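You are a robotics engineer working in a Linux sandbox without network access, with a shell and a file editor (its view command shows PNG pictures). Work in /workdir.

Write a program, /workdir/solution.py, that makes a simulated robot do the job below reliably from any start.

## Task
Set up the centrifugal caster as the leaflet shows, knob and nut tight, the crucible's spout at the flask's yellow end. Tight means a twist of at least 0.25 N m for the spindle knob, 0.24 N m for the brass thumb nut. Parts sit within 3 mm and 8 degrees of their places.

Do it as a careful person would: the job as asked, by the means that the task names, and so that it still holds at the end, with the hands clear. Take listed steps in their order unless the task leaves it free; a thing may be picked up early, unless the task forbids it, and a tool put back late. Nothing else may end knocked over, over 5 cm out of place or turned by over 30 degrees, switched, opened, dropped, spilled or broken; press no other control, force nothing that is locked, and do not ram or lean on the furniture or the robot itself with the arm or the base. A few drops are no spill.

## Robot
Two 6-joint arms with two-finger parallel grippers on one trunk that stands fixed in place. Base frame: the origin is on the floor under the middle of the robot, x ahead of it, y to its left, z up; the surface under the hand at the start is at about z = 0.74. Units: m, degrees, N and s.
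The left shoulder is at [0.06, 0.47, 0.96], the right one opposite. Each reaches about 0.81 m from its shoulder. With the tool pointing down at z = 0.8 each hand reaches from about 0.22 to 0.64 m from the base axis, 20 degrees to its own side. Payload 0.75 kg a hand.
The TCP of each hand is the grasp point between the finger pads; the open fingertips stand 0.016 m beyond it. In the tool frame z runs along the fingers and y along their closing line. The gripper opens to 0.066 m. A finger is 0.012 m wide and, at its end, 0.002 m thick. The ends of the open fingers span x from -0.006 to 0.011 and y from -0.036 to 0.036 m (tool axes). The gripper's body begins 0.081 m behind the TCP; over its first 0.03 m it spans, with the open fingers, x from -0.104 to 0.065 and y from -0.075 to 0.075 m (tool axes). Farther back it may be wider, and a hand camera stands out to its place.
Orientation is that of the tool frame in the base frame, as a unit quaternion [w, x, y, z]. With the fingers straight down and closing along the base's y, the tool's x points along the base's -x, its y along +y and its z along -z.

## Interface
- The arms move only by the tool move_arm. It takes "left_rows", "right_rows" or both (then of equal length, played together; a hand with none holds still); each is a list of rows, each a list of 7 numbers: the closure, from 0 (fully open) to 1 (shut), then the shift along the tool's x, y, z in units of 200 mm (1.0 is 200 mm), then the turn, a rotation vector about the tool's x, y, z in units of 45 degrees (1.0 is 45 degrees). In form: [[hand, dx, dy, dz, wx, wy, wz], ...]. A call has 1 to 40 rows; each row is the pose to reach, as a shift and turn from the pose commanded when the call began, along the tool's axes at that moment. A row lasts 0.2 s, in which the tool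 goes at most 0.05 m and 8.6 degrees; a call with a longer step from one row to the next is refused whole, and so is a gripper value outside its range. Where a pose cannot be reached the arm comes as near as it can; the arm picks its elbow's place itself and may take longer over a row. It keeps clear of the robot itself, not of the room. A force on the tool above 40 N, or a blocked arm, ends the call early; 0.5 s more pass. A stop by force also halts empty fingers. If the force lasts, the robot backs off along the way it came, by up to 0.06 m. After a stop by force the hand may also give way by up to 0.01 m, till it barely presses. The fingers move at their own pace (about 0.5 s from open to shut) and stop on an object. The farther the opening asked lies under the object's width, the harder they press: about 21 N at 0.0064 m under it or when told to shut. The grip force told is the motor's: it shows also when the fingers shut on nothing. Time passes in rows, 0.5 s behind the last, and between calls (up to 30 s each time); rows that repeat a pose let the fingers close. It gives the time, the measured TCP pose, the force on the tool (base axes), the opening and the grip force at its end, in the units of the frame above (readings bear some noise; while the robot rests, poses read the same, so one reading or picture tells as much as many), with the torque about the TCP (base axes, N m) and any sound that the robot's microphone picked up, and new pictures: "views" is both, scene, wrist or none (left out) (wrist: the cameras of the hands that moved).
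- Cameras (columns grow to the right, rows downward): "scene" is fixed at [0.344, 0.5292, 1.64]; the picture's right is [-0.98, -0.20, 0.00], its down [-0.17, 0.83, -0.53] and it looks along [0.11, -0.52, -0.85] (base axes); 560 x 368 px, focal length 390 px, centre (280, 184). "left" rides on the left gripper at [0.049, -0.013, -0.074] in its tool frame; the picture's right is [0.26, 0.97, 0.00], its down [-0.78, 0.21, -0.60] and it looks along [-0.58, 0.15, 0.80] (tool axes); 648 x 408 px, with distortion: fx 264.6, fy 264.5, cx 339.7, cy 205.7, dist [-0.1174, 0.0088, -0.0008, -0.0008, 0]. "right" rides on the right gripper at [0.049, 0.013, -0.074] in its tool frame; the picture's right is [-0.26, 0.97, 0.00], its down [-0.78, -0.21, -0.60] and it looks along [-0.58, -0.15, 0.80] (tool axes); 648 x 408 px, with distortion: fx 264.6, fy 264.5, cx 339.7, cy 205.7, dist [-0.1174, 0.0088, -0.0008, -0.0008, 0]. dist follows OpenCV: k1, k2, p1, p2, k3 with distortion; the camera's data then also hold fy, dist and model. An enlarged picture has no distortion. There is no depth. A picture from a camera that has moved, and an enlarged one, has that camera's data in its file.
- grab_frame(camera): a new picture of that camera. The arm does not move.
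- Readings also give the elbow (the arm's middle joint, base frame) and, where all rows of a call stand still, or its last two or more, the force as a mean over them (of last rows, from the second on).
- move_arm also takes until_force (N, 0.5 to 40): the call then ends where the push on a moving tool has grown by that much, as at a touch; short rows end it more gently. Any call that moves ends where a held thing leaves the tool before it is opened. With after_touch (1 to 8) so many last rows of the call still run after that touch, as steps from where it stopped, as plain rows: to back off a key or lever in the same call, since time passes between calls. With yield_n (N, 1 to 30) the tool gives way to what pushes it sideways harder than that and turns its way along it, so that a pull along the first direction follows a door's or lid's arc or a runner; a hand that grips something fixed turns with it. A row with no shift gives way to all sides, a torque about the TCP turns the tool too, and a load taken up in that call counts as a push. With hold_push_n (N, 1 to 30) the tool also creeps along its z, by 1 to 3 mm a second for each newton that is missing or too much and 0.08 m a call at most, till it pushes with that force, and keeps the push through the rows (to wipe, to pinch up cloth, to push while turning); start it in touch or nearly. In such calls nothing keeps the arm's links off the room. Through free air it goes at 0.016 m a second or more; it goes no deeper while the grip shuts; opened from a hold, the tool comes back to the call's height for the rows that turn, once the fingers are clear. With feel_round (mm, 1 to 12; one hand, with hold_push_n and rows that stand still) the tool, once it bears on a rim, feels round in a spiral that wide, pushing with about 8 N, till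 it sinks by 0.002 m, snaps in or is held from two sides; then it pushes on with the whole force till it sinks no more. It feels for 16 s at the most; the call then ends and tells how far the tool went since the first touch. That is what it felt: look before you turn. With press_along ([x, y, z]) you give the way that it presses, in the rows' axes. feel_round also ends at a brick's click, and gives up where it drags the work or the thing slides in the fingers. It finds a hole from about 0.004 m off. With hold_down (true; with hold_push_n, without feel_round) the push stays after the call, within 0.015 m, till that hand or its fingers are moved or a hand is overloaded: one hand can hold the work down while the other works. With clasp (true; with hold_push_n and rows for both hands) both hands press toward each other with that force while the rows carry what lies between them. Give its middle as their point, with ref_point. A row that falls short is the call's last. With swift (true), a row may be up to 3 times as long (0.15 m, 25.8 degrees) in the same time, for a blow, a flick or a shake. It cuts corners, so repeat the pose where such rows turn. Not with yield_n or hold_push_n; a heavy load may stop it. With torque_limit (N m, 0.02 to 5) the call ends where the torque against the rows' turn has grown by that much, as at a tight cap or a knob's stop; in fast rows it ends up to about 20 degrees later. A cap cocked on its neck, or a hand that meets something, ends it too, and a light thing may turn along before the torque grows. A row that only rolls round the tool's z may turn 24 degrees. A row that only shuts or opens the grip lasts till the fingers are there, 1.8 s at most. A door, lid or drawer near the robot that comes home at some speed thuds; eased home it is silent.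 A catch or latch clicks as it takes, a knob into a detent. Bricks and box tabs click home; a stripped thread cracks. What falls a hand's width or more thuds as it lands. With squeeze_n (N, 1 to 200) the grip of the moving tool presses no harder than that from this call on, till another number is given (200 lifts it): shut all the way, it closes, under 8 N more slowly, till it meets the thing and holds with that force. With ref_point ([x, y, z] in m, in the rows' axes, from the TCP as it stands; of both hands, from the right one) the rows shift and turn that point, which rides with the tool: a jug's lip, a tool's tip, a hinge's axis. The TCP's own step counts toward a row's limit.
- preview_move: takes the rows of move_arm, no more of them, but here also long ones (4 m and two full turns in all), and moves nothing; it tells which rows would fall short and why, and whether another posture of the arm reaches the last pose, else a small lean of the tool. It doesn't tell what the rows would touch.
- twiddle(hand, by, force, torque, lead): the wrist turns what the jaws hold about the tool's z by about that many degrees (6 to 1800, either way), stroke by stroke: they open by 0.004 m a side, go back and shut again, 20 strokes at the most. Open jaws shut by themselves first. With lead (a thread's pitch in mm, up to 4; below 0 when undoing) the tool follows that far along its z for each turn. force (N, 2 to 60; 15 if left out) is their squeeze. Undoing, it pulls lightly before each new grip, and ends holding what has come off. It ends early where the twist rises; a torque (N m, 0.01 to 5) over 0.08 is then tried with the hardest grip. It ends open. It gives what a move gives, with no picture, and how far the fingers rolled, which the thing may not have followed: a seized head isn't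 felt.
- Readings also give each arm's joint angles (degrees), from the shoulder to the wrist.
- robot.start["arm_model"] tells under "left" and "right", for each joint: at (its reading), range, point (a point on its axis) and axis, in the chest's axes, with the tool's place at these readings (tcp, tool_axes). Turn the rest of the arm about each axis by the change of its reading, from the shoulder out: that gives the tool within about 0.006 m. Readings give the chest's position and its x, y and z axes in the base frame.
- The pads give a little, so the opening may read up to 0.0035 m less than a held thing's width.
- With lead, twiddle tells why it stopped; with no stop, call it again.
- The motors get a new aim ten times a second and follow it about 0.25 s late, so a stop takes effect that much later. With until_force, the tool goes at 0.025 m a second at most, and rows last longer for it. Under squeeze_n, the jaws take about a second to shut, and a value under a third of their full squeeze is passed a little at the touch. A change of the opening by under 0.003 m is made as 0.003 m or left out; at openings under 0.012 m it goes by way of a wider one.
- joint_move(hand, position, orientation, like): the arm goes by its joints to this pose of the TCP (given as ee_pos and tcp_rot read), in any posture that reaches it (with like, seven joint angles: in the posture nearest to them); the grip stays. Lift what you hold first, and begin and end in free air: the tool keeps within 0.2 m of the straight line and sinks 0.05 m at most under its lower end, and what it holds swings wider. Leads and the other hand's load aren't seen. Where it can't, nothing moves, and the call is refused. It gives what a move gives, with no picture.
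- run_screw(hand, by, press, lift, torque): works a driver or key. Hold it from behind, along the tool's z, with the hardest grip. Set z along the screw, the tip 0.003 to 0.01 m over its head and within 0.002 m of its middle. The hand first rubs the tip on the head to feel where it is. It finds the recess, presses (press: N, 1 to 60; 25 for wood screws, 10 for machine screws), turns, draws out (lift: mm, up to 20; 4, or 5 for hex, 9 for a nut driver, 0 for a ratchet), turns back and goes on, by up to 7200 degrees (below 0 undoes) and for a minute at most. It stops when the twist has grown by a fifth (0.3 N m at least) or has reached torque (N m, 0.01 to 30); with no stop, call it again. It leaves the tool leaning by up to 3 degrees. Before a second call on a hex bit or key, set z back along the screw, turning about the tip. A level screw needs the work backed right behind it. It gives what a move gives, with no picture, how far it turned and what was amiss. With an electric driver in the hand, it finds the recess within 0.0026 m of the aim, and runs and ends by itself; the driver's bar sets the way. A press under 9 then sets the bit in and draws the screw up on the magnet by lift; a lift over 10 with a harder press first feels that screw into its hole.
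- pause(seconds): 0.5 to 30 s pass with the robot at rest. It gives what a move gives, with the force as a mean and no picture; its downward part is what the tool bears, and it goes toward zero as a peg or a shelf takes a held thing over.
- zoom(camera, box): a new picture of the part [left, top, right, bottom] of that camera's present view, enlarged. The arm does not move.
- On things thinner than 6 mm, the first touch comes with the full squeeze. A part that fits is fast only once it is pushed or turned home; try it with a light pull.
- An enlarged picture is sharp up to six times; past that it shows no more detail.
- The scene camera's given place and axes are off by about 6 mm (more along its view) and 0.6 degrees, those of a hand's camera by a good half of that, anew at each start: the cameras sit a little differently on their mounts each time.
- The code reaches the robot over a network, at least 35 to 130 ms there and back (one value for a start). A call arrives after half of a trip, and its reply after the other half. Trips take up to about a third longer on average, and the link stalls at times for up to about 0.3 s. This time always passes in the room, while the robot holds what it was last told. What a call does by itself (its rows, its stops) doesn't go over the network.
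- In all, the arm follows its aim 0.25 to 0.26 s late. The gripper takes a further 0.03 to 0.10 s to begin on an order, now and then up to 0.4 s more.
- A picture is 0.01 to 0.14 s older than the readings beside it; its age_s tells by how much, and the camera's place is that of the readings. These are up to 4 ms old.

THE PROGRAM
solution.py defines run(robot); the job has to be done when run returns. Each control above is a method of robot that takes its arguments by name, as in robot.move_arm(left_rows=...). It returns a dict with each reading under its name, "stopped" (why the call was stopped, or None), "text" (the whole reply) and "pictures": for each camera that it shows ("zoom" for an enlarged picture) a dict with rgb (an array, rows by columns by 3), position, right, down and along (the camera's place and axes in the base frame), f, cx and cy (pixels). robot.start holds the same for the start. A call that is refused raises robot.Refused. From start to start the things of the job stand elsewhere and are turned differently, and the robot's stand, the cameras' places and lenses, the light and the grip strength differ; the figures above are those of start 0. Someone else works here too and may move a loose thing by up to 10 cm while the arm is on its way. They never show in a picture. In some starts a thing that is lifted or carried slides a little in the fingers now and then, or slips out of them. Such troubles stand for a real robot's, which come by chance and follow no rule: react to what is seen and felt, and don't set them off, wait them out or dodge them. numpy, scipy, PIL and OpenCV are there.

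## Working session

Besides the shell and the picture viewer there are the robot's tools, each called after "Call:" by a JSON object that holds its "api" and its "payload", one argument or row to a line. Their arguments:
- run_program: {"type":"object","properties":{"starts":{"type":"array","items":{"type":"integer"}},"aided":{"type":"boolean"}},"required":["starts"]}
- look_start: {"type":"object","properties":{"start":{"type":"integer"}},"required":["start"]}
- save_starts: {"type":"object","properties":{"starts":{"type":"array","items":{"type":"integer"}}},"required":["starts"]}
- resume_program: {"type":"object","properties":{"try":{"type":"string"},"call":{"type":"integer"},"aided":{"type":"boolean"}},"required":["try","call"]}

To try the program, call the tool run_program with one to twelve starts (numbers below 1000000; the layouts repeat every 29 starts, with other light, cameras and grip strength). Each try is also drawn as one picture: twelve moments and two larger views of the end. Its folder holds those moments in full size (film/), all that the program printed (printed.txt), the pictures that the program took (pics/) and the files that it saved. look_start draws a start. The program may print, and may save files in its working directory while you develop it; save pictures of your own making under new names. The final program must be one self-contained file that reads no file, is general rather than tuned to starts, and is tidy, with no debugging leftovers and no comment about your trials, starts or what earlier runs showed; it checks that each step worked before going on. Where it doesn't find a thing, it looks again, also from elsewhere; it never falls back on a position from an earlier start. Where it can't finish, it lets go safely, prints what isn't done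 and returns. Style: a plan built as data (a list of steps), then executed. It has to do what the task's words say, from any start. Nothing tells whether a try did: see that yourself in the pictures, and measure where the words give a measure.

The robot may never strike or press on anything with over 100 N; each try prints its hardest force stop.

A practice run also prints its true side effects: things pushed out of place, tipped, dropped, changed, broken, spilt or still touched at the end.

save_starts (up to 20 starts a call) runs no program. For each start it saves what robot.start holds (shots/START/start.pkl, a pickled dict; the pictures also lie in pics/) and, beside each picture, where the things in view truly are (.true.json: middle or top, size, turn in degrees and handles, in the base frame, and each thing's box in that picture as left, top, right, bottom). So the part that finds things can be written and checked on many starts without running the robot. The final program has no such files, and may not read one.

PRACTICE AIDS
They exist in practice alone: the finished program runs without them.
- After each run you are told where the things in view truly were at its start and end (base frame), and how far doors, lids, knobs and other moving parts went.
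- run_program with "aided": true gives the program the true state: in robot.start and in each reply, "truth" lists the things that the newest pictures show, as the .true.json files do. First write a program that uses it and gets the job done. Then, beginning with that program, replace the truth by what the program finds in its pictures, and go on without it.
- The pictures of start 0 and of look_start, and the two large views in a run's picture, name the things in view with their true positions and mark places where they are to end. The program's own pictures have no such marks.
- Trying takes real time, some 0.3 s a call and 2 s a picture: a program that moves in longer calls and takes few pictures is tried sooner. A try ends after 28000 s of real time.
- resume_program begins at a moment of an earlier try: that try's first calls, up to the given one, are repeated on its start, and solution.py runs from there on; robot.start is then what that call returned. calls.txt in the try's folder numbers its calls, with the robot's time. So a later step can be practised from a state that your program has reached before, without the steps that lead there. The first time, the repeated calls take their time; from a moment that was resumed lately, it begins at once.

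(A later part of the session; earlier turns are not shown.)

```bash
cd /workdir; cat src/h_grasp.py src/j_plan.py
```

```text
# ------------------------------------------------------------------ choosing grasps

# Where the fingers take a part, in its own frame (mm, degrees): the place of the pads, the headings that
# they may lean toward, the part's width there, the least height of a fingertip, the opening to come with,
# the cants to choose from, and a cost.
Pinch = namedtuple("Pinch", "at headings width tip opening cants cost")
LEVEL, CANTED = (0,), (0, -7, 7)
PINCHES = {
    "arm": [Pinch((24, 0, 0), (0, 180), 40, 1, 54, (0, -4, 4, -8, 8), 0)],
    "collar": [Pinch((0, 0, 0), (0,), 32, 1.5, 52, LEVEL, 0)],
    "knob": [Pinch((0, 0, 0), (22.5,), 41, 5, 58, LEVEL, 0)],
    "large weight": [Pinch((0, 0, 0), (0,), 52, 1.5, 66, LEVEL, 0)],
    "small weight": [Pinch((0, 0, 0), (0,), 40, 1.5, 58, LEVEL, 0)],
    "nut": [Pinch((0, 0, 0), (15,), 30.5, 3, 48, LEVEL, 0)],
    "carriage": [Pinch((0, 0, 0), (0,), 49.6, 2, 66, CANTED, 0), Pinch((29.6, 0, 0), (90, -90), 4.3, 9, 20, LEVEL, 1.5)],
    "cradle": [Pinch((0, 0, 0), (0,), 56, 5, 66, CANTED, 0), Pinch((0, 14, 0), (90, -90), 40, 2, 50, LEVEL, 0.5)],
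    "crucible": [Pinch((2, 0, 20), (0, 180), 38, 12, 56, CANTED, 0),
                 Pinch((0, 0, 22), (52, 128, -52, -128), 55.7, 14, 66, LEVEL, 1)],
    "flask": [Pinch((0, 0, 22), (0, 180), 50, 8, 66, (0, -8, 8, -16, 16, -22, 22), 0)],
}
DRAGS = {"arm": [Pinch((179.5, 0, 0), (90, -90), 5, 22, 24, LEVEL, 2),
                 Pinch((-120, 0, 0), (0, 90, 180, -90), 8, 20, 26, LEVEL, 2)]}
PAD = np.array([3.5, 0, 10]) * MM
LEANS = np.arange(-24, 49, 4) * DEG
Grasp = namedtuple("Grasp", "G width opening cost slant")
Move = namedtuple("Move", "cost hand grasp goal")
NO_MOVE = Move(np.inf, None, None, None)


def grasp_for(pinch, heading, lean, cant=0.0):
    """G is the tool's pose in the part's frame."""
    R = tool_turn(heading, lean, cant)
    tips = oblong(-1.3, 8.7, -pinch.opening / 2, pinch.opening / 2, 15) @ R.T
    at = np.maximum(pinch.at - R @ PAD / MM, (-np.inf, -np.inf, pinch.tip - tips[:, 2].min()))
    cost = pinch.cost + ((lean / DEG - 10) / 30) ** 2 + 1.5 * (cant / DEG / max(*pinch.cants, 1)) ** 2
    return Grasp(pose(at * MM, R), pinch.width * MM, pinch.opening * MM, cost, 0.0)


@lru_cache(None)
def grasps(name, sliding):
    shape = KINDS[name].shape
    every = [grasp_for(pinch, heading * DEG, lean, cant * DEG) for pinch in PINCHES[name] + DRAGS.get(name, []) * sliding
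             for heading, lean, cant in product(pinch.headings, LEANS, pinch.cants)]
    return [grasp for grasp in every if GRIPPER.distance(apply(inv(grasp.G), shape.skin)) > 4 * MM
            and shape.distance(apply(grasp.G, GRIPPER.skin)) > 4 * MM]


def release_opening(grasp):
    return min(grasp.opening, grasp.width + 0.01)


def backed(T, grasp, height):
    """The tool's pose at this height on its way to a part at T: straight down, or slanting under the arm."""
    tool = T @ grasp.G
    return pose(height * (UP + grasp.slant * unit(tool[:3, 0] * (1, 1, 0)))) @ tool


def strain_at(hand, grasp, T, lift=0.04, load=0.0, taking=False):
    """The strain with a part at T and above it. The heavy arm may be tipped a little on its way onto the spindle."""
    on_bench = T[2, 3] < BENCH + 0.03
    for angle in np.arange(0, -13, -2.5) if load > HEAVY and not (taking or on_bench) else (0,):
        tool = hand.tipped(T @ grasp.G, T[:3, 3], angle * DEG) if angle else T @ grasp.G
        strain = hand.strain(tool, load, taking and on_bench)
        if strain < np.inf:
            strain = max(strain, hand.strain(raised(tool, lift), load))
        if strain < np.inf:
            break
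    return strain - angle


def stances(hand, part, grasp, T, taking, lift=0.04, below=np.inf):
    """The poses like T in which the hand reaches the part with this grasp, by their cost."""
    count = min(part.kind.symmetry, 24)
    alike = [T @ pose(R=rz(2 * np.pi * k / count)) for k in range(count)]
    costs = [(strain_at(hand, grasp, A, lift, part.load, taking), A) for A in alike]
    return sorted((stance for stance in costs if stance[0] < below), key=itemgetter(0))


def crowding(place, hand, part, grasp, T, taking):
    """The cost of tight room on the way to a part at T; infinite where something is in the way."""
    fingers, body = 1.0, 1.0
    for height in (0.001 if taking else 0.004, 0.02, 0.04, 0.06):
        tool = backed(T, grasp, height)
        fingers, body = np.minimum((fingers, body), place.clearance(
            hand, tool, grasp.opening if taking else release_opening(grasp), part))
        if taking and height > 0.01 and T[2, 3] < BENCH + 0.03:
            fingers = min(fingers, place.gap_around(tool @ inv(grasp.G), part.shape, part) + 2 * MM)
        if fingers < 0.5 * MM or body < 3 * MM:
            return np.inf
    return (max(0, 0.016 - body) / 0.008) ** 2 + (max(0, 0.005 - fingers) / 0.004) ** 2 + grasp.slant


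def roomiest(place, hand, part, grasp, options, taking):
    """Of these stances the cheapest: its cost, the part's pose and the grasp."""
    best = np.inf, None, grasp
    for (cost, T), slant in product(options, (0, 0.6, 1.4) if taking and place.rotor else (0,)):
        if cost + slant < best[0]:
            slanted = grasp._replace(slant=slant)
            best = min(best, (cost + crowding(place, hand, part, slanted, T, taking), T, slanted), key=itemgetter(0))
    return best


def moves(place, part, start, goal, lift=0.04):
    """The ways to take a part from `start` to `goal` in one grasp, cheapest first. Either may be None."""
    queue = []
    for hand, grasp in product(place.hands, grasps(part.name, part.sliding)):
        ends = [(0, None)] if goal is None else stances(hand, part, grasp, goal, False, lift)
        begins = ends and ([(0, None)] if start is None else stances(hand, part, grasp, start, True))
        if begins:
            heappush(queue, (grasp.cost + 0.5 * begins[0][0] + ends[0][0], len(queue), hand, grasp, begins, ends))
    while queue:
        cost, number, hand, grasp, begins, ends = heappop(queue)
        if begins is None:
            yield Move(cost, hand, grasp, ends)
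            continue
        putting, end, _ = (0, None, None) if goal is None else roomiest(place, hand, part, grasp, ends, False)
        cost = grasp.cost + putting
        if start is not None and cost < np.inf:
            taking, begin, grasp = roomiest(place, hand, part, grasp, begins, True)
            cost += 0.5 * taking
            if cost < np.inf:
                grasp = grasp._replace(G=inv(start) @ begin @ grasp.G)
                end = None if goal is None else end @ inv(begin) @ start
        if cost < np.inf:
            heappush(queue, (cost, number, hand, grasp, None, end))


def free_poses(place, part):
    """Poses on the open bench, clear of the things and of the arm's place, each with a cost."""
    taken = np.ones(GRID.shape[:2], np.uint8)
    for thing in [thing for thing in place.things() if thing is not part] + [Body("arm", place.base.T)]:
        cells = (apply(thing.T, thing.shape.corners)[:, 1::-1] - GRID[0, 0, ::-1]) / CELL
        cv2.fillConvexPoly(taken, cv2.convexHull(cells.astype(np.int32)), 0)
    room = cv2.distanceTransform(taken, cv2.DIST_L2, 5) * CELL
    x, y = place.base.T[:2, 3]
    room[(GRID[..., 0] < max(0.2, x - 0.275)) | (GRID[..., 0] > x + 0.07) | (abs(GRID[..., 1] - y) > 0.36)] = 0
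    yaws = np.arange(0, 2 * np.pi / part.kind.symmetry - 0.01, np.pi / (12 if part.name == "arm" else 6))
    poses = []
    for spot, yaw in product(GRID[::8, ::10][room[::8, ::10] > 0.03], yaws):
        T = pose((*spot, BENCH), rz(yaw))
        cells = ((apply(T, part.shape.skin)[:, :2] - GRID[0, 0]) / CELL).astype(int)
        least = room[tuple(np.clip(cells, 0, np.array(room.shape) - 1).T)].min()
        if least > 8 * MM:
            poses.append(((max(0, 0.04 - least) / 0.02) ** 2 + 2 * norm(spot - part.T[:2, 3]), T))
    return poses


def best_move(place, part, start, goal, lift=0.04):
    return next(moves(place, part, start, goal, lift), NO_MOVE)


def pickups(place, part, most=24):
    return list(islice(moves(place, part, part.T, None), most))


def stopover(place, part, firsts, then=NO_MOVE, toward=None):
    """The best move, with one of the `firsts` grasps, to a free place: one where the move `then` can begin,
    or one that is nearer to the hand `toward`."""
    options = free_poses(place, part) if firsts else []
    if toward:
        options = [(cost + 20 * abs(norm(T[:2, 3] - toward.shoulder[:2]) - 0.45), T) for cost, T in options
                   if norm((T - part.T)[:3, 3]) > 0.04]
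    elif part.name == "flask" and place.rest:
        options = [(cost + 2, T) for cost, T in options]
        options += [(0, raised(place.rest.T @ pose(R=rz(a)), FLASK_ON_REST)) for a in (0, np.pi)]
    best = NO_MOVE
    for cost, T in sorted(options, key=itemgetter(0)):
        if then.hand and cost < best.cost:
            stands = stances(then.hand, part, then.grasp, T, True, below=best.cost - cost)
            cost += roomiest(place, then.hand, part, then.grasp, stands, True)[0]
        for taking, hand, grasp, _ in firsts:
            extra = cost + taking - firsts[0].cost
            if extra < best.cost:
                stands = [(strain, A) for strain, A in stances(hand, part, grasp, T, False, below=best.cost - extra)
                          if hand.gets_to(A @ grasp.G)]
                putting, end, _ = roomiest(place, hand, part, grasp, stands, False)
                best = min(best, Move(extra + putting - 0.3, hand, grasp, end), key=itemgetter(0))
    return best


def slide_for(place, part):
    """The move that slides a part over the bench toward a shoulder, away from the trunk and from other things."""
    def awkward(T):
        at = apply(T, middle)
        reach = min(norm(at[:2] - each.shoulder[:2]) for each in place.hands)
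        return max(reach, 0.5) + 2 * max(0, 0.29 - at[0]) - place.gap_around(T, part.shape, part)

    def clear(T):
        x, y, _ = T[:3, 3] - place.base.T[:3, 3]
        return (x > -0.22 or T[0, 3] > part.T[0, 3]) and (abs(y) < 0.3 or y * (T - part.T)[1, 3] < 0) \
            and place.gap_around(T, part.shape, part) > least \
            and strain_at(hand, grasp, T) + crowding(place, hand, part, grasp, T, False) < np.inf

    part.sliding, middle = True, np.array(PINCHES[part.name][0].at) * MM
    firsts, best = pickups(place, part), NO_MOVE
    part.sliding, least = False, min(8 * MM, place.gap_around(part.T, part.shape, part) - MM)
    for (cost, hand, grasp, _), way, spin in product(firsts[::6], np.arange(16) * np.pi / 8, (0, -2, 2, -4, 4)):
        pivot, last = (part.T @ grasp.G)[:3, 3], awkward(part.T)
        arm = (pivot - apply(part.T, middle)) * (1, 1, 0)
        trail = np.cross(arm, rz(way)[:, 0])[2] / (arm @ arm + 0.008) + spin * (norm(arm) < 0.05)
        for distance in np.arange(1, 10) * 0.012:
            T = pose(pivot + rz(way)[:, 0] * distance, rz(trail * distance)) @ pose(-pivot) @ part.T
            if awkward(T) > last - 2 * MM or not clear(T):
                break
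            last = awkward(T)
            best = min(best, Move(0.2 * cost + 0.1 * abs(spin) + 100 * last, hand, grasp, T), key=itemgetter(0))
    return best


# ------------------------------------------------------------------ the plan

# seat: the part's place on the base or the arm; thread: how far over it the part is left, to be screwed down;
# entries: how far over that it meets a pin or a rim; loose: no pin centres it; aside: from how far to the side
# it comes, where it would hide its seat. All in mm; the twist is in N m.
Task = namedtuple("Task", "action part on seat entries loose aside thread twist",
                  defaults=[None, None, (), False, 0, 0, 0])
PLAN = [
    Task("find", "parts"),
    Task("make room for", "arm"),
    Task("fit", "arm", "base", (0, 0, 62), entries=[38, 9], aside=70),
    Task("fit", "collar", "base", (0, 0, 74), entries=[26]),
    Task("fit", "knob", "base", (0, 0, 84), entries=[7], thread=9),
    Task("tighten", "knob", "base", (0, 0, 84), twist=0.25),
    Task("fit", "large weight", "arm", (-120, 0, 12), entries=[52.5]),
    Task("fit", "large weight", "arm", (-120, 0, 24), entries=[40.5]),
    Task("fit", "small weight", "arm", (-120, 0, 36), entries=[28.5]),
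    Task("fit", "nut", "arm", (-120, 0, 48), entries=[9.5], thread=7),
    Task("tighten", "nut", "arm", (-120, 0, 48), twist=0.24),
    Task("fit", "cradle", "arm", (142, 0, 12), entries=[7]),
    Task("fit", "carriage", "arm", (68, 0, 12), entries=[7]),
    Task("fit", "crucible", "arm", (68, 0, 20), entries=[8], loose=True),
    Task("fit", "flask", "arm", (142, 0, 21), entries=[45, 32], loose=True),
]
FITS = [task for task in PLAN if task.action == "fit"]
ATTEMPTS = 8


class Job(Fitter):
    def seat_of(self, task):
        return Seat(self.base if task.on == "base" else self.rotor, pose((task.seat + UP * task.thread) * MM),
                    np.array(task.entries) * MM, task.loose, task.aside * MM)

    def part_for(self, task):
        """A loose part of the kind that the step needs; what has gone missing is searched for first."""
        self.search_lost()
        if all(part.name != task.part for part in self.loose) and self.survey([task.part]):
            raise Trouble(f"no {task.part} is to be seen")
        seat = self.seat_of(task).T
        return min((part for part in self.loose if part.name == task.part), key=lambda part: norm((part.T - seat)[:3, 3]))

    def search_lost(self):
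        while self.lost:
            self.survey([self.lost[-1].name], self.lost[-1].T[:3, 3])
            self.lost.pop()

    def ready_move(self, part, goal, lift):
        """The move that takes the part to its goal, after laying it down elsewhere if that helps."""
        ideal = best_move(self, part, None, goal, lift)
        for tolerance in (3, 5, 7, np.inf, np.inf) if ideal.hand else ():
            direct = best_move(self, part, part.T, goal, lift)
            if direct.cost < ideal.cost + tolerance:
                return direct
            firsts = pickups(self, part)
            detour = stopover(self, part, firsts, ideal)
            if direct.hand and not detour.hand:
                return direct
            if not detour.hand:
                detour = stopover(self, part, pickups(self, part, 400), ideal)
            if not detour.hand:
                detour = stopover(self, part, firsts, toward=ideal.hand) if firsts else slide_for(self, part)
            if not detour.hand:
                break
            (self.shift if firsts else self.slide)(part, detour)
        raise Trouble(f"no grasp takes the {part.name} to its place")

    def attach(self, part):
        """Count a part as one with the arm from now on."""
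        self.loose = [other for other in self.loose if other is not part]
        if self.rotor:
            self.rotor.shape = self.rotor.shape.joined(part.shape, inv(self.rotor.T) @ part.T)
        else:
            self.rotor = part

    @contextmanager
    def imagine(self, tasks):
        """For a while, think of these steps as done."""
        loose, self.loose = self.loose, [part for part in self.loose if part.name != "arm"]
        for task in tasks:
            self.attach(Body(task.part, self.seat_of(task).T))
        yield
        self.loose, self.rotor = loose, None

    # -------------------------------------------------------------- the steps

    def find(self, _):
        if not self.base:
            for hand in self.hands:
                hand.jump(joints_for(hand.shoulder, hand.home))
        wanted = Counter(task.part for task in FITS) - Counter(part.name for part in self.loose)
        missing = self.survey(sorted(wanted.elements(), key=lambda name: -KINDS[name].patch[4]))
        if missing:
            raise Trouble("not to be seen: " + ", ".join(missing))
        self.find_leaflet()

    def make_room_for(self, _):
        """Move away the parts that would be hard to get at once the arm is on."""
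        self.search_lost()
        for part in [part for part in self.loose if part.name != "arm"]:
            number = max(k for k, task in enumerate(FITS) if task.part == part.name)
            task, others = FITS[number], list(self.loose)
            with self.imagine(FITS[:number]):
                later = best_move(self, part, part.T, None)
            if later.cost < 1 and not later.grasp.slant:
                continue
            firsts = pickups(self, part)
            if firsts and (later.cost > firsts[0].cost + 1 or later.grasp.slant):
                with self.imagine(FITS[:number]):
                    ideal = best_move(self, part, None, self.seat_of(task).T)
                    self.loose = others
                    detour = stopover(self, part, firsts, ideal)
                if detour.hand:
                    self.shift(part, detour)

    def fit(self, task):
        seat, part = self.seat_of(task), self.part_for(task)
        move = self.ready_move(part, seat.T, seat.entries[0] + 0.03)
        hand, seat = move.hand, seat._replace(place=inv(seat.anchor.T) @ move.goal)
        self.grab(part, move)
        try:
            self.mount(hand, seat)
        except Trouble as trouble:
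            fell_on = part.held and not hand.holds() and norm(seat.miss(hand)[:2]) < 0.01
            if not (fell_on or part.held and seat.catches(hand.T @ part.T) and not seat.loose):
                raise
            print(f"fit the {part.name}: {trouble}")
            self.let_go(hand)
            self.recover()
        self.inspect(hand, part, seat)
        miss = between(seat.T, part.T)
        if norm(miss[:3]) > 2.5 * MM or norm(miss[3:]) > 6 * DEG:
            raise Trouble(f"the {part.name} does not sit right")
        if not task.thread:
            self.attach(part)

    def tighten(self, task):
        part = self.part_for(task)
        self.screw(part, self.seat_of(task), task.twist)
        self.attach(part)

    # -------------------------------------------------------------- when a step goes wrong

    def recover(self):
        """Get the hands free of whatever they touch, and lay down what they hold."""
        for hand in self.hands:
            if hand.held and not hand.holds():
                self.miss(hand.held, hand)
            if not hand.held:
                hand.grip(min(WIDEST, hand.gap + 0.012))
            if hand.T[2, 3] < 1.0:
                hand.rise(0.06, 0.01)
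            hand.renew_aim()
            if hand.held:
                self.put_aside(hand)

    def carry_out(self, task):
        """Do a step, trying again where it goes wrong. Gives whether it is done."""
        for attempt in range(ATTEMPTS):
            try:
                if attempt:
                    self.recover()
                getattr(self, task.action.replace(" ", "_"))(task)
                return True
            except (Trouble, self.robot.Refused) as trouble:
                print(f"{task.action} the {task.part}: {trouble}")
        return False

    def withdraw(self):
        for attempt in range(5):
            with suppress(Trouble, self.robot.Refused):
                for hand in self.hands:
                    if hand.held and attempt > 2:
                        self.lower_anywhere(hand)
                self.recover()
                for hand in self.hands:
                    self.travel(hand, hand.home)
                return


def run(robot):
    job = Job(robot)
    left = list(dropwhile(job.carry_out, PLAN))
    job.withdraw()
    print("Not done: " + "; ".join(f"{task.action} the {task.part}" for task in left) if left
          else "The caster is set up.")
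```

```bash
cd /workdir; cat src/i_skills.py
```

```text
# ------------------------------------------------------------------ the skills

PITCH = 1.5 * MM
PLAY = slack(0.4, 0.2, 0.1, 1.5)
JOINT_DRAG = 0.15
RUBS = np.array([(3.5, 0), (4.5, 2.5), (3.5, 0), (6, 3), (4, 1), (8, 2)]) * MM


class Seat(namedtuple("Seat", "anchor place entries loose aside")):
    """A part's place on the base or the arm, and the way there as the plan gives it."""

    @property
    def T(self):
        return self.anchor.T @ self.place

    def holding(self, hand, height, short=0.0):
        """The tool's pose that holds its part at this height over the seat, or so much nearer to the shoulder."""
        tool = raised(self.T, height) @ inv(hand.held.T)
        return pose(short * unit((hand.shoulder - wrist_of(tool)) * (1, 1, 0))) @ tool

    def miss(self, hand):
        return between(self.T, hand.T @ hand.held.T)

    def catches(self, T):
        """Whether a part at T is on the seat's pin or within its rim."""
        miss = between(self.T, T)
        return norm(miss[:2]) < 6 * MM and -0.01 < miss[2] < self.entries[0] - 2 * MM


class Fitter(Workplace):
    """Takes parts from the bench and puts them on the caster."""

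    # -------------------------------------------------------------- taking and letting go

    def approach(self, hand, part, grasp):
        hand.grip(grasp.opening)
        self.travel(hand, backed(part.T, grasp, 0.06))
        for height, near, doubt in ((60, 15, 15), (24, 4, 5), (4, 3, 3)):
            hand.go(backed(part.T, grasp, height * MM), near * MM, near * MM, 0.01)
            if not self.sight(hand, part, doubt * MM):
                self.miss(part, hand)
                raise Trouble(f"the {part.name} is not where it was")
        hand.go(part.T @ grasp.G, 1.5 * MM, 1.2 * MM, 3 * MM)
        if norm(between(hand.T, part.T @ grasp.G)[:3]) > 4 * MM:
            raise Trouble(f"the fingers do not get to the {part.name}")

    def grab(self, part, move):
        hand, grasp = move.hand, move.grasp
        self.approach(hand, part, grasp)
        hand.grip(0.0)
        if abs(hand.gap + 1 * MM - grasp.width) > 3.5 * MM:
            raise Trouble(f"the fingers missed the {part.name}")
        middle = apply(inv(hand.T) @ part.T @ grasp.G, PAD)
        part.T, part.held = pose((0, -middle[1], 0)) @ inv(hand.T) @ part.T, True
        hand.held, hand.grasp, hand.load = part, grasp, part.load

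    def lift(self, hand):
        part, grasp, lying = hand.held, hand.grasp, hand.T @ hand.held.T
        away = backed(hand.T @ inv(grasp.G), grasp, 0.04 if grasp.slant else 0.022)
        hand.follow(hand.line(away, 8 * MM), free=False)
        if hand.T[2, 3] < away[2, 3] - 0.013 and hand.effort(hand.q, hand.load) > 0.88:
            hand.strength *= min(hand.effort(hand.q, hand.load), 0.98)
            self.set_down(hand, flattened(hand.T @ part.T, lying[2, 3]))
            raise Trouble(f"the {part.name} is too heavy to lift from there")
        self.check_held(hand)

    def check_held(self, hand):
        near = apply(hand.held.T, hand.held.shape.skin)
        self.find_held(hand, hand.picture(near[norm(near) < 0.1], 8 * MM))

    def let_go(self, hand):
        hand.grip(release_opening(hand.grasp))
        hand.empty()

    def lay_down(self, hand, goal):
        self.travel(hand, raised(goal, 0.02) @ inv(hand.held.T))
        try:
            self.check_held(hand)
        except Trouble:
            if not hand.holds():
                raise
        self.set_down(hand, goal)

    def set_down(self, hand, goal):
        part = hand.held
        hand.follow(hand.line(raised(goal, -2 * MM) @ inv(part.T), 4 * MM), free=False)
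        if apply(hand.T @ part.T, part.shape.corners)[:, 2].min() > goal[2, 3] + 7 * MM:
            self.obstacles.append(Body(part.name, goal))
            raise Trouble(f"something lies where the {part.name} was to be laid")
        self.let_go(hand)
        part.T = flattened(part.T, goal[2, 3])
        hand.rise(0.03, 0.01)
        if not self.sight(hand, part, 8 * MM):
            self.miss(part, hand)
            raise Trouble(f"the {part.name} did not stay where it was laid")

    def shift(self, part, move):
        """Take a part to another place on the bench."""
        self.grab(part, move)
        self.lift(move.hand)
        self.lay_down(move.hand, move.goal)

    def slide(self, part, move):
        """Draw a part nearer while the bench bears most of it."""
        self.grab(part, move)
        move.hand.load *= 0.35
        self.set_down(move.hand, move.goal)

    def put_aside(self, hand):
        grasp = hand.grasp._replace(G=inv(hand.held.T))
        move = stopover(self, Body(hand.held.name, hand.T @ hand.held.T), [Move(0, hand, grasp, None)])
        if not move.hand:
            raise Trouble(f"there is no place to lay the {hand.held.name} down")
        self.lay_down(hand, move.goal)

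    def lower_anywhere(self, hand):
        """Let the held part down onto whatever is under it."""
        while apply(hand.T @ hand.held.T, hand.held.shape.corners)[:, 2].min() > BENCH + 3 * MM:
            height = hand.T[2, 3]
            hand.rise(-6 * MM)
            if hand.T[2, 3] > height - 2 * MM:
                break
        self.let_go(hand)

    # -------------------------------------------------------------- putting parts on the caster

    def caster(self):
        return {self.base: slack(), self.rotor: PLAY} if self.rotor else {self.base: slack()}

    def around(self, hand, seat):
        """Points of the caster near a seat, and as far from it as it takes to see some past what is held."""
        skin = apply(seat.anchor.T, seat.anchor.shape.skin)
        shown = apply(seat.anchor.T, outline(hand.view, hand.T, seat.anchor, self.screens(hand))[0])
        return np.vstack([skin[norm(skin - seat.T[:3, 3]) < 0.07], shown[norm(shown - seat.T[:3, 3]).argsort()[:90]]])

    def look_at_seat(self, hand, seat, doubt):
        return self.look(hand, {seat.anchor: None, **self.caster()}, doubt, self.around(hand, seat))

    def hover(self, hand, seat):
        """Bring the held part over its seat, coming from the shoulder's side and looking on the way."""
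        self.travel(hand, hand.eased(seat.holding(hand, seat.entries[0] + 0.03, seat.aside + 3 * MM)))
        seen = self.look_at_seat(hand, seat, 0.012)
        for height, short, near, pace in ((17, 0.4 * seat.aside, 4, 8), (7, 0, 2.5, 4)):
            hand.go(seat.holding(hand, seat.entries[0] + height * MM, short), near * MM, 4 * MM, pace * MM, 3)
            seen |= self.look_at_seat(hand, seat, near * MM if seen else 0.012)
        if not seen:
            raise Trouble(f"the caster's {seat.anchor.name} does not show as it should")

    def bring(self, hand, seat, height):
        hand.follow(hand.line(hand.eased(seat.holding(hand, height)), 3 * MM), free=False)

    def enter(self, hand, seat, entry):
        """Get the held part onto the pin, or past the rim, that it meets at this height."""
        for number, (radius, short) in enumerate([(0, 0)] * 3 * seat.loose + list(RUBS)):
            if seat.miss(hand)[2] < entry - 2 * MM:
                return
            if number or seat.miss(hand)[2] > entry + 9 * MM:
                self.bring(hand, seat, entry + 6 * MM)
                self.look_at_seat(hand, seat, 2 * MM)
            if radius:
                height = min(seat.miss(hand)[2], entry + 0.5 * MM)
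                hand.rub(seat.holding(hand, height, short), hand.held.T[:3, 3], radius)
            else:
                self.bring(hand, seat, entry - 6 * MM)
            self.look_at_seat(hand, seat, 2 * MM)
        if seat.miss(hand)[2] >= entry - 2 * MM:
            raise Trouble(f"the {hand.held.name} does not go on")

    def lower(self, hand, seat):
        """Lower the held part onto its seat, a piece at a time, working it loose where it sticks."""
        lowest = 0.0 if seat.loose else -2 * MM
        for _ in range(8):
            height = max(seat.miss(hand)[2] - 0.016, lowest)
            self.bring(hand, seat, height)
            if seat.miss(hand)[2] > height + 6 * MM:
                hand.rub(seat.holding(hand, seat.miss(hand)[2]), hand.held.T[:3, 3], RUBS[0, 0])
                self.look_at_seat(hand, seat, 2 * MM)
            if seat.miss(hand)[2] < (3 if height == lowest else 1.5) * MM:
                return

    def centre(self, hand, seat):
        """Lift the held part and set it down again till it is in the middle of its seat."""
        for near in np.linspace(0.9, 1.8, 8) * MM:
            self.look_at_seat(hand, seat, 2 * MM)
            if norm(seat.miss(hand)[:2]) < near:
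                return
            hand.follow([raised(hand.T, 3 * MM)] + [seat.holding(hand, height * MM) for height in (4, 4, 4, 2, 0.5)],
                        free=False)

    def mount(self, hand, seat):
        """Put the held part on its seat and let go."""
        if not seat.catches(hand.T @ hand.held.T):
            self.lift(hand)
            self.hover(hand, seat)
        for entry in seat.entries:
            self.enter(hand, seat, entry)
            if norm(seat.miss(hand)[:2]) > 7 * MM:
                raise Trouble(f"the {hand.held.name} has come down beside its seat")
        self.lower(hand, seat)
        if seat.loose:
            self.centre(hand, seat)
        self.let_go(hand)
        hand.rise(0.025, 6 * MM)

    def inspect(self, hand, part, seat):
        """Measure a part on the caster: on its seat, where it was let go, or stuck on its way down."""
        self.look_at_seat(hand, seat, 4 * MM)
        free = {part: slack(2, 3, 2, 6 * (part.kind.symmetry < ROUND)), **self.caster()}
        stuck = [raised(seat.T, height) for height in np.arange(5 * MM, seat.entries[0] + 3 * MM, 5 * MM)]
        for T in [seat.T, part.T] + stuck:
            part.T = T
            if self.look(hand, free, 3 * MM, np.vstack([apply(T, part.shape.corners), self.around(hand, seat)])):
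                return
        self.miss(part, hand)
        raise Trouble(f"the {part.name} does not show on its seat")

    # -------------------------------------------------------------- turning a thread

    def stroke_for(self, part):
        """The hand, the grasp and the arc round the part's axis for the longest easy stroke."""
        best, yaws = (0.0, None, None, None), np.arange(-24, 24) * 7.5 * DEG
        for hand, lean in product(self.hands, LEANS[LEANS > 0]):
            grasp = grasp_for(PINCHES[part.name][0], 0.0, lean)
            poses = [pose(part.T[:3, 3], rz(yaw)) for yaw in yaws]
            arc = []
            for yaw, T in zip(yaws, poses):
                easy = strain_at(hand, grasp, T) < 3 and \
                    crowding(self, hand, part, grasp, raised(T, -9 * MM), False) < 2.5
                arc = (arc + [yaw])[-17:] if easy else []
                worth = len(arc) - 2 * grasp.cost
                if len(arc) > 3 and (worth > best[0] or not best[1]):
                    best = worth, hand, grasp, (arc[-1], arc[0])
        if not best[1]:
            raise Trouble(f"no hand can turn the {part.name}")
        return best[1:]

    def swing(self, hand, part, grasp, first, last):
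        """Take the hand round the part's axis. Gives the twist against it at the end."""
        yaws = np.linspace(first, last, int(abs(last - first) / (7.6 * DEG)) + 2)[1:]
        aims, _ = hand.leads([hand.readings_for(pose(part.T[:3, 3], rz(yaw)) @ grasp.G) for yaw in yaws])
        hand.send(aims + aims[-1:] * 2)
        return hand.reply[hand.side + "_ft_torque"][2]

    def screw(self, part, seat, twist):
        """Turn a knob or nut down its thread, stroke by stroke, till it takes more than this twist."""
        hand, grasp, (first, last) = self.stroke_for(part)
        self.approach(hand, part, grasp._replace(G=inv(part.T) @ pose(part.T[:3, 3], rz(first)) @ grasp.G))
        readings, peaks = [], []
        for _ in range(int(10 * 2 * np.pi / (first - last))):
            self.look(hand, {part: slack(0.3, 2, 0.1, 15), **self.caster()}, 3 * MM)
            near = between(seat.T, part.T)[2] < 2 * MM
            hand.grip(0.0)
            if abs(hand.gap + 1 * MM - grasp.width) > 3.5 * MM:
                raise Trouble(f"the fingers missed the {part.name}")
            drag = np.clip(np.percentile(readings, 30), 0.05, 0.25) if len(readings) > 4 else JOINT_DRAG
            yaw, felt = first, [0.0]
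            while yaw > last + DEG and min(felt[-2:]) < 1.8 * twist:
                here, yaw = yaw, max(last, yaw - (7.5 if max(felt) > 0.08 else 15) * DEG) if near else last
                felt.append(self.swing(hand, part, grasp, here, yaw) - drag)
            hand.grip(grasp.opening)
            readings += [felt[1] + drag] * (not near)
            peaks += [max(felt)] * bool(near and sorted(felt)[-2] > 1.1 * twist)
            if near and min(felt[-2:]) > 1.8 * twist or len(peaks) == 2:
                hand.rise(0.025, 6 * MM)
                return
            part.T = part.T @ pose(UP * PITCH * (yaw - first) / (2 * np.pi), rz(yaw - first))
            self.swing(hand, part, grasp, yaw, first)
            hand.go(pose(part.T[:3, 3], rz(first)) @ grasp.G, 2 * MM, 2 * MM, 3 * MM)
        raise Trouble(f"the {part.name} does not get tight")
```

```bash
cd /workdir; cat dev/full.py dev/rec.py dev/mk.sh dev/sum.sh dev/lg.sh dev/shows.py dev/lib.py; ls; ls runs 2>/dev/null | tail -20
```

```text
@_wrap(Fitter,'inspect')
def _(old,P,h,part,seat):
    old(P,h,part,seat); m=between(seat.T,part.T); print(f'  INSPECT {part.name} miss {f1(m[:3],1e3)}{f1(m[3:],1/DEG)} sup {part.support:.2f} true {R.tr(part.name)}')
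@_wrap(Fitter,'swing')
def _(old,P,h,part,g,a,b):
    t=old(P,h,part,g,a,b); print(f'  {R.n} swing {(b-a)/DEG:.0f} M {t} gap {h.gap*1e3:.1f}'); return t
@_wrap(Fitter,'grab')
def _(old,P,part,m):
    G=m.grasp.G; s=f"TAKE {part.name} {m.hand.side[0]} cost {m.cost:.1f} w{m.grasp.width*1e3:.0f} lean {np.arcsin(-G[2,0])/DEG:.0f} cant {np.arcsin(G[2,1])/DEG:.0f} slant {m.grasp.slant} at {f1(part.T[:3,3],1e3)} to {f1(m.goal[:3,3],1e3)}"
    print(s); return old(P,part,m)
@_wrap(Job,'recover')
def _(old,P):
    keep(P,'RECOVER'); return old(P)
for _n in ('find','make_room_for','fit','tighten'):
    @_wrap(Job,_n)
    def _(old,P,task):
        try: return old(P,task)
        except (Trouble,R.Refused) as e:
            print(f'[{R.n}] {task.action} {task.part}: {str(e)[:90]}',file=R.out); R.troubles+=1
            if R.troubles>MAXTROUBLE: raise RuntimeError('too many troubles')
            raise
MAXTROUBLE=8; RESUME=None; LAST=99
def main(R):
    R.troubles=0; t0=time.time()
    if RESUME: P=restore(*RESUME[:2])
    else: P=Job(R); P.k=0
    if RESUME and len(RESUME)>2: P.recover()
    while P.k<min(LAST,len(PLAN)):
        task=PLAN[P.k]
        if not P.carry_out(task): break
        P.k+=1; keep(P,f'DONE {task.action} {task.part}')
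    P.withdraw(); print(f'steps {P.k}/{len(PLAN)} calls {R.n} pics {R.npic} t={R.time:.0f} real {time.time()-t0:.0f} cpu {time.process_time():.0f}',file=R.out)

import pickle, sys, time, traceback, glob, os
np.set_printoptions(precision=4,suppress=True,linewidth=170)
TKIND={'caster arm':'arm','spindle collar':'collar','large counterweight':'large weight','small counterweight':'small weight','crucible carriage':'carriage','crucible':'crucible','flask cradle':'cradle','plaster flask':'flask','spindle knob':'knob','brass thumb nut':'nut'}
class Rec:
    def __init__(s,robot):
        s.robot=robot; s.log=[('start',{},s.strip(robot.start))]; s.start=robot.start; s.Refused=robot.Refused; s.out=sys.stdout; sys.stdout=open('log.txt','w',buffering=1); s.truth={}; s.time=0; s.note(robot.start); s.npic=0; s.call0=0
    def strip(s,r):
        r=dict(r); r['pictures']={c:{k:v for k,v in p.items() if k!='rgb'} for c,p in r.get('pictures',{}).items()}; return r
    def note(s,r):
        s.time=r.get('time',s.time); s.last=r
    def __getattr__(s,n):
        def f(**k):
            r=getattr(s.robot,n)(**k); s.log.append((n,dict(k),s.strip(r))); s.note(r)
            if r.get('pictures'): s.npic+=1
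            if 'out of reach' in r['text']: print('   STOPPED (not really) out of reach')
            if n=='joint_move': print(f'  {s.n} JUMP')
            if r.get('stopped'): print('   STOPPED',n,r['stopped'])
            for l in r['text'].split('\n'):
                if 'sound' in l or 'heard' in l: print('   SOUND',l)
            return r
        return f
    @property
    def n(s): return len(s.log)-1+s.call0
    def tag(s,**k): s.log[-1][2].update(k)
    def save(s): pickle.dump(s.log,open('log.pkl','wb'))
    def tr(s,name): return ' '.join(f"[{t['centre']} y{t['yaw']} t{t['tilt']} z{t['foot_top_z']}]" for t in s.last.get('truth',[]) if TKIND.get(t['name'])==name)
def _ids():
    d={id(v):('g',k) for k,v in globals().items() if isinstance(v,type) and v.__module__==Rec.__module__ or k in ('Grasp','Move','Solid','Task')}
    d[id(R)]=('g','R')
    for k,v in KINDS.items(): d[id(v)]=('k',k); d[id(v.shape)]=('s',k)
    return d
def keep(P,label):
    d=_ids()
    class Pk(pickle.Pickler):
        def persistent_id(s,o): return d.get(id(o))
    Pk(open(f'state_{R.n}.pkl','wb')).dump(P); print(f'== {label}: call {R.n} t={R.time}')
def restore(run,call):
    class Up(pickle.Unpickler):
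        def persistent_load(s,p): return globals()[p[1]] if p[0]=='g' else KINDS[p[1]] if p[0]=='k' else KINDS[p[1]].shape
    R.call0=call
    return Up(open(f'/workdir/runs/{run}/state_{call}.pkl','rb')).load()
def f1(v,s=1): return '('+' '.join(f'{x*s:.1f}' for x in v)+')'
def dpose(A,B): return f1(B[:3,3]-A[:3,3],1e3)+f1(rotvec(B[:3,:3]@A[:3,:3].T),1/DEG)
def ft(h): return f"F{f1(h.reply[h.side+'_wrist_force'])} M{h.reply[h.side+'_ft_torque']} gap {h.gap*1e3:.1f}/{h.reply[h.side+'_gripper_force']}"
def _wrap(cls,name):
    def deco(g):
        old=getattr(cls,name); setattr(cls,name,lambda *a,**k:g(old,*a,**k))
    return deco
@_wrap(Hand,'follow')
def _(old,h,poses,*a,**k):
    try: return old(h,poses,*a,**k)
    finally: print(f'  {R.n} {h.side[0]} follow {len(poses)} to {f1(poses[-1][:3,3],1e3)} miss {dpose(poses[-1],h.T)} {ft(h)}')
@_wrap(Hand,'rub')
def _(old,h,T,point,r):
    a=apply(h.T,point)-apply(T,point); old(h,T,point,r); print(f'  {R.n} {h.side[0]} rub {r*1e3:.1f} {f1(a,1e3)}->{f1(apply(h.T,point)-apply(T,point),1e3)} tilt {tilt_of(h.T@h.held.T)/DEG:.1f} {ft(h)}')
@_wrap(Hand,'grip')
def _(old,h,o,*a,**k):
    n=R.n; old(h,o,*a,**k)
    if R.n>n: print(f'  {R.n} {h.side[0]} grip {o*1e3:.0f} {ft(h)}')
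@_wrap(Workplace,'measure')
def _(old,P,h,pic,free,*a,**k):
    b=next(iter(free)); rel=inv(h.T)@b.T; T0=h.T; B0=b.T; ok=old(P,h,pic,free,*a,**k)
    R.log[-1][2].setdefault('fits',[]).append((h.T,h.mount,[(x.name,x.T,x.held) for x in list(free)+[h.held]*bool(h.held)],h.gap))
    print(f'  {R.n} {h.side[0]} pic{R.npic} {b.name} ok={ok} sup {b.support:.2f}/{b.seen} tool moved rel. {dpose(T0,B0@inv(b.T)@h.T)}'); return ok
@_wrap(Workplace,'find_held')
def _(old,P,h,pic):
    b=h.held; T0=b.T
    try: old(P,h,pic)
    finally:
        R.log[-1][2].setdefault('fits',[]).append((h.T,h.mount,[(b.name,b.T,True)],h.gap))
        print(f'  {R.n} {h.side[0]} pic{R.npic} held {b.name} sup {b.support:.2f}/{b.seen} change {dpose(T0,b.T)} at {f1((h.T@b.T)[:3,3],1e3)} tilt {tilt_of(h.T@b.T)/DEG:.1f} true {R.tr(b.name)}')
def run(robot):
    global R
    R=Rec(robot)
    try: main(R)
    except Exception: traceback.print_exc(file=sys.stdout); print(traceback.format_exc().splitlines()[-1],file=R.out)
    finally: R.save()
#!/bin/bash
cd /workdir
if [ -z "$1" ]; then cat src/*.py > solution.py; else cat src/*.py dev/rec.py "$@" > solution.py; fi
python3 -c "exec(open('solution.py').read())"
#!/bin/bash
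grep -E "^(==|TAKE|[a-z])|INSPECT|STOPPED|SOUND" /workdir/runs/$1/log.txt | sed 's/ true \[\[.*//; s/the commanded pose is now the measured one//; s/(the readings are from after the stop)//' | cut -c1-${2:-150}
#!/bin/bash
# lg.sh run first last [width]
awk -v a=$2 -v b=$3 '{ if ($1 ~ /^[0-9]+$/) n=$1; if (n>=a && n<=b) print }' /workdir/runs/$1/log.txt | sed 's/tool moved rel. //; s/the commanded pose is now the measured one//; s/(the readings are from after the stop)//' | cut -c1-${4:-175}
import sys,os,cv2,numpy as np
# shows.py run:call ...
from lib import *
ims=[];Ls={}
for a in sys.argv[1:]:
    run,c=a.split(':'); run=glob.glob(f'/workdir/runs/{run}')[0].split('/')[-1]
    if run not in Ls: Ls[run]=runlog(run)
    L=Ls[run]; c=int(c)
    while 'file' not in L[c][2]: c-=1
    r=L[c][2]; d=load(r['file'])
    if 'fits' in r and not os.environ.get('RAW'):
        T,mount,bs,gap=r['fits'][-1]; pic=Picture(d,mount)
        im=draw(pic,T,[Body(*b) for b in bs]+[Body('jaws',np.eye(4),True,jaws_shape(round(gap/MM,1)))],s=1,gain=1.25)
    else: im=np.clip(d['rgb'][...,::-1]*1.25,0,255).astype(np.uint8)
    im=cv2.resize(im,(648,408)) if im.shape[:2]!=(408,648) else im.copy()
    cv2.putText(im,f'{run[9:]}:{c}',(5,20),0,0.7,(0,0,255),2); ims.append(im)
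k=1 if len(ims)==1 else 2 if len(ims)<5 else 3
while len(ims)%k: ims.append(ims[0]*0)
im=np.vstack([np.hstack(ims[i:i+k]) for i in range(0,len(ims),k)])
if k==3: im=cv2.resize(im,None,fx=.75,fy=.75,interpolation=cv2.INTER_AREA)
cv2.imwrite('/workdir/dev/a.png',im)
import glob,json,pickle,sys,os,time
sys.path.insert(0,'/workdir/dev')
from mont import mont
for _f in sorted(glob.glob('/workdir/src/*.py')): exec(compile(open(_f).read(),_f,'exec'),globals())
np.set_printoptions(precision=4,suppress=True,linewidth=180)
def load(f):
    d=json.load(open(f[:-4]+'.json')); d={k:(np.array(v) if isinstance(v,list) else v) for k,v in d.items()}
    d['rgb']=cv2.imread(f)[...,::-1].copy(); return d
def draw(pic,carrier,bodies,screens=(),s=2,gain=1.4):
    im=cv2.resize(np.clip(pic.rgb[...,::-1]*float(gain),0,255).astype(np.uint8),None,fx=s,fy=s,interpolation=cv2.INTER_CUBIC)
    cols=[(0,255,255),(255,0,255),(255,255,0),(0,128,255),(0,255,0)]
    for k,b in enumerate(bodies):
        _,uv,_=outline(pic,carrier,b,list(bodies)+list(screens),900)
        for u,v in (uv+.5)*s-.5: cv2.circle(im,(int(u*16),int(v*16)),12 if s>1 else 6,cols[k%5],-1,cv2.LINE_AA if s>1 else 8,4)
    return im
def backproj(d,uv,z):
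    C=camera_pose(d); uv=np.array(uv,float); r=np.c_[(uv-[d['cx'],d['cy']])/d['f'],np.ones(len(uv))]@C[:3,:3].T
    return C[:3,3]+r*((z-C[2,3])/r[:,2])[:,None]
def runlog(run):
    L=pickle.load(open(f'/workdir/runs/{run}/log.pkl','rb')); fs=sorted(glob.glob(f'/workdir/runs/{run}/pics/*_zoom.png'),key=lambda f:int(f.split('/')[-1].split('_')[0])); k=0; last=L[0][2]
    for n,a,r in L:
        if 'left_ee_pos' in r: last=r
        if n=='zoom': r['file']=fs[k]; r['last']=last; k+=1
    return L
def rpose(r,h): return pose(r[h+'_ee_pos'],Rotation.from_quat(r[h+'_tcp_rot'],scalar_first=True).as_matrix())
def plot(series,title='',w=520,h=380,xl=None,yl=None,line=False):
    im=np.full((h,w,3),255,np.uint8); X=np.concatenate([np.ravel(s[0]) for s in series]);Y=np.concatenate([np.ravel(s[1]) for s in series])
    xl=xl or (X.min(),X.max()+1e-9); yl=yl or (Y.min(),Y.max()+1e-9)
    f=lambda x,y:(int(40+(x-xl[0])/(xl[1]-xl[0])*(w-50)),int(h-20-(y-yl[0])/(yl[1]-yl[0])*(h-40)))
    def ticks(a,b):
        s=10**np.floor(np.log10((b-a)/4)); s*=max(k for k in (1,2,5) if k*s<=(b-a)/4*1.001); return np.arange(np.ceil(a/s),np.floor(b/s)+1)*s
    for x in ticks(*xl): cv2.line(im,f(x,yl[0]),f(x,yl[1]),(220,220,220)); cv2.putText(im,'%g'%round(x,6),(f(x,0)[0]-10,h-5),0,0.4,(0,0,0))
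    for y in ticks(*yl): cv2.line(im,f(xl[0],y),f(xl[1],y),(220,220,220)); cv2.putText(im,'%g'%round(y,6),(2,f(0,y)[1]+4),0,0.4,(0,0,0))
    cols=[(200,0,0),(0,0,220),(0,150,0),(0,150,220),(180,0,180),(150,150,0),(0,0,0),(120,120,120)]
    for k,(x,y) in enumerate(series):
        P=[f(a,b) for a,b in zip(x,y)]
        for p in P: cv2.circle(im,p,2,cols[k%8],-1)
        if line and P: cv2.polylines(im,[np.array(P)],False,cols[k%8])
    cv2.putText(im,title,(45,14),0,0.5,(0,0,0)); return im
def runlog(run):
    L=pickle.load(open(f'/workdir/runs/{run}/log.pkl','rb')); last=L[0][2]
    fs=sorted([f for f in glob.glob(f'/workdir/runs/{run}/pics/*.png') if not os.path.basename(f).startswith('000_')],key=lambda f:int(f.split('/')[-1].split('_')[0])); k=0
    for c in last['pictures']: last['pictures'][c]['rgb']=np.zeros((408,648,3),np.uint8)
    for n,a,r in L:
        if 'left_ee_pos' in r: last=r
        if n in ('zoom','grab_frame'): r['file']=fs[k]; r['last']=last; k+=1
    return L
from types import SimpleNamespace as NS
KIND={'caster arm':'arm','spindle collar':'collar','large counterweight':'large weight','small counterweight':'small weight','crucible carriage':'carriage','crucible':'crucible','flask cradle':'cradle','plaster flask':'flask','spindle knob':'knob','brass thumb nut':'nut'}
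def tpose(t):
    k=KIND[t['name']]; T=pose([*t['centre'][:2],t['foot_top_z'][0]],rz(t['yaw']*DEG))
    if k=='arm': T=T@pose([-16*MM,0,0])
    if k=='crucible': T=T@pose([-7*MM,0,0])
    if k=='flask': T[2,3]=t['centre'][2]-0.025; T=T@pose(R=rz(90*DEG))
    return T
def state(run,call):
    class Up(pickle.Unpickler):
        def persistent_load(s,p): return globals().get(p[1]) if p[0]=='g' else KINDS[p[1]] if p[0]=='k' else KINDS[p[1]].shape
    return Up(open(f'/workdir/runs/{run}/state_{call}.pkl','rb')).load()
bak
dev
pics
runs
shots
solution.py
src
start0
023_start7
024_start4
025_start19
025_start2
025_start4
025_start5
025_start6
025_start7
026_start40
026_start42
026_start45
026_start48
026_start50
026_start55
026_start57
026_start58
026_start59
026_start61
026_start66
026_start68
```

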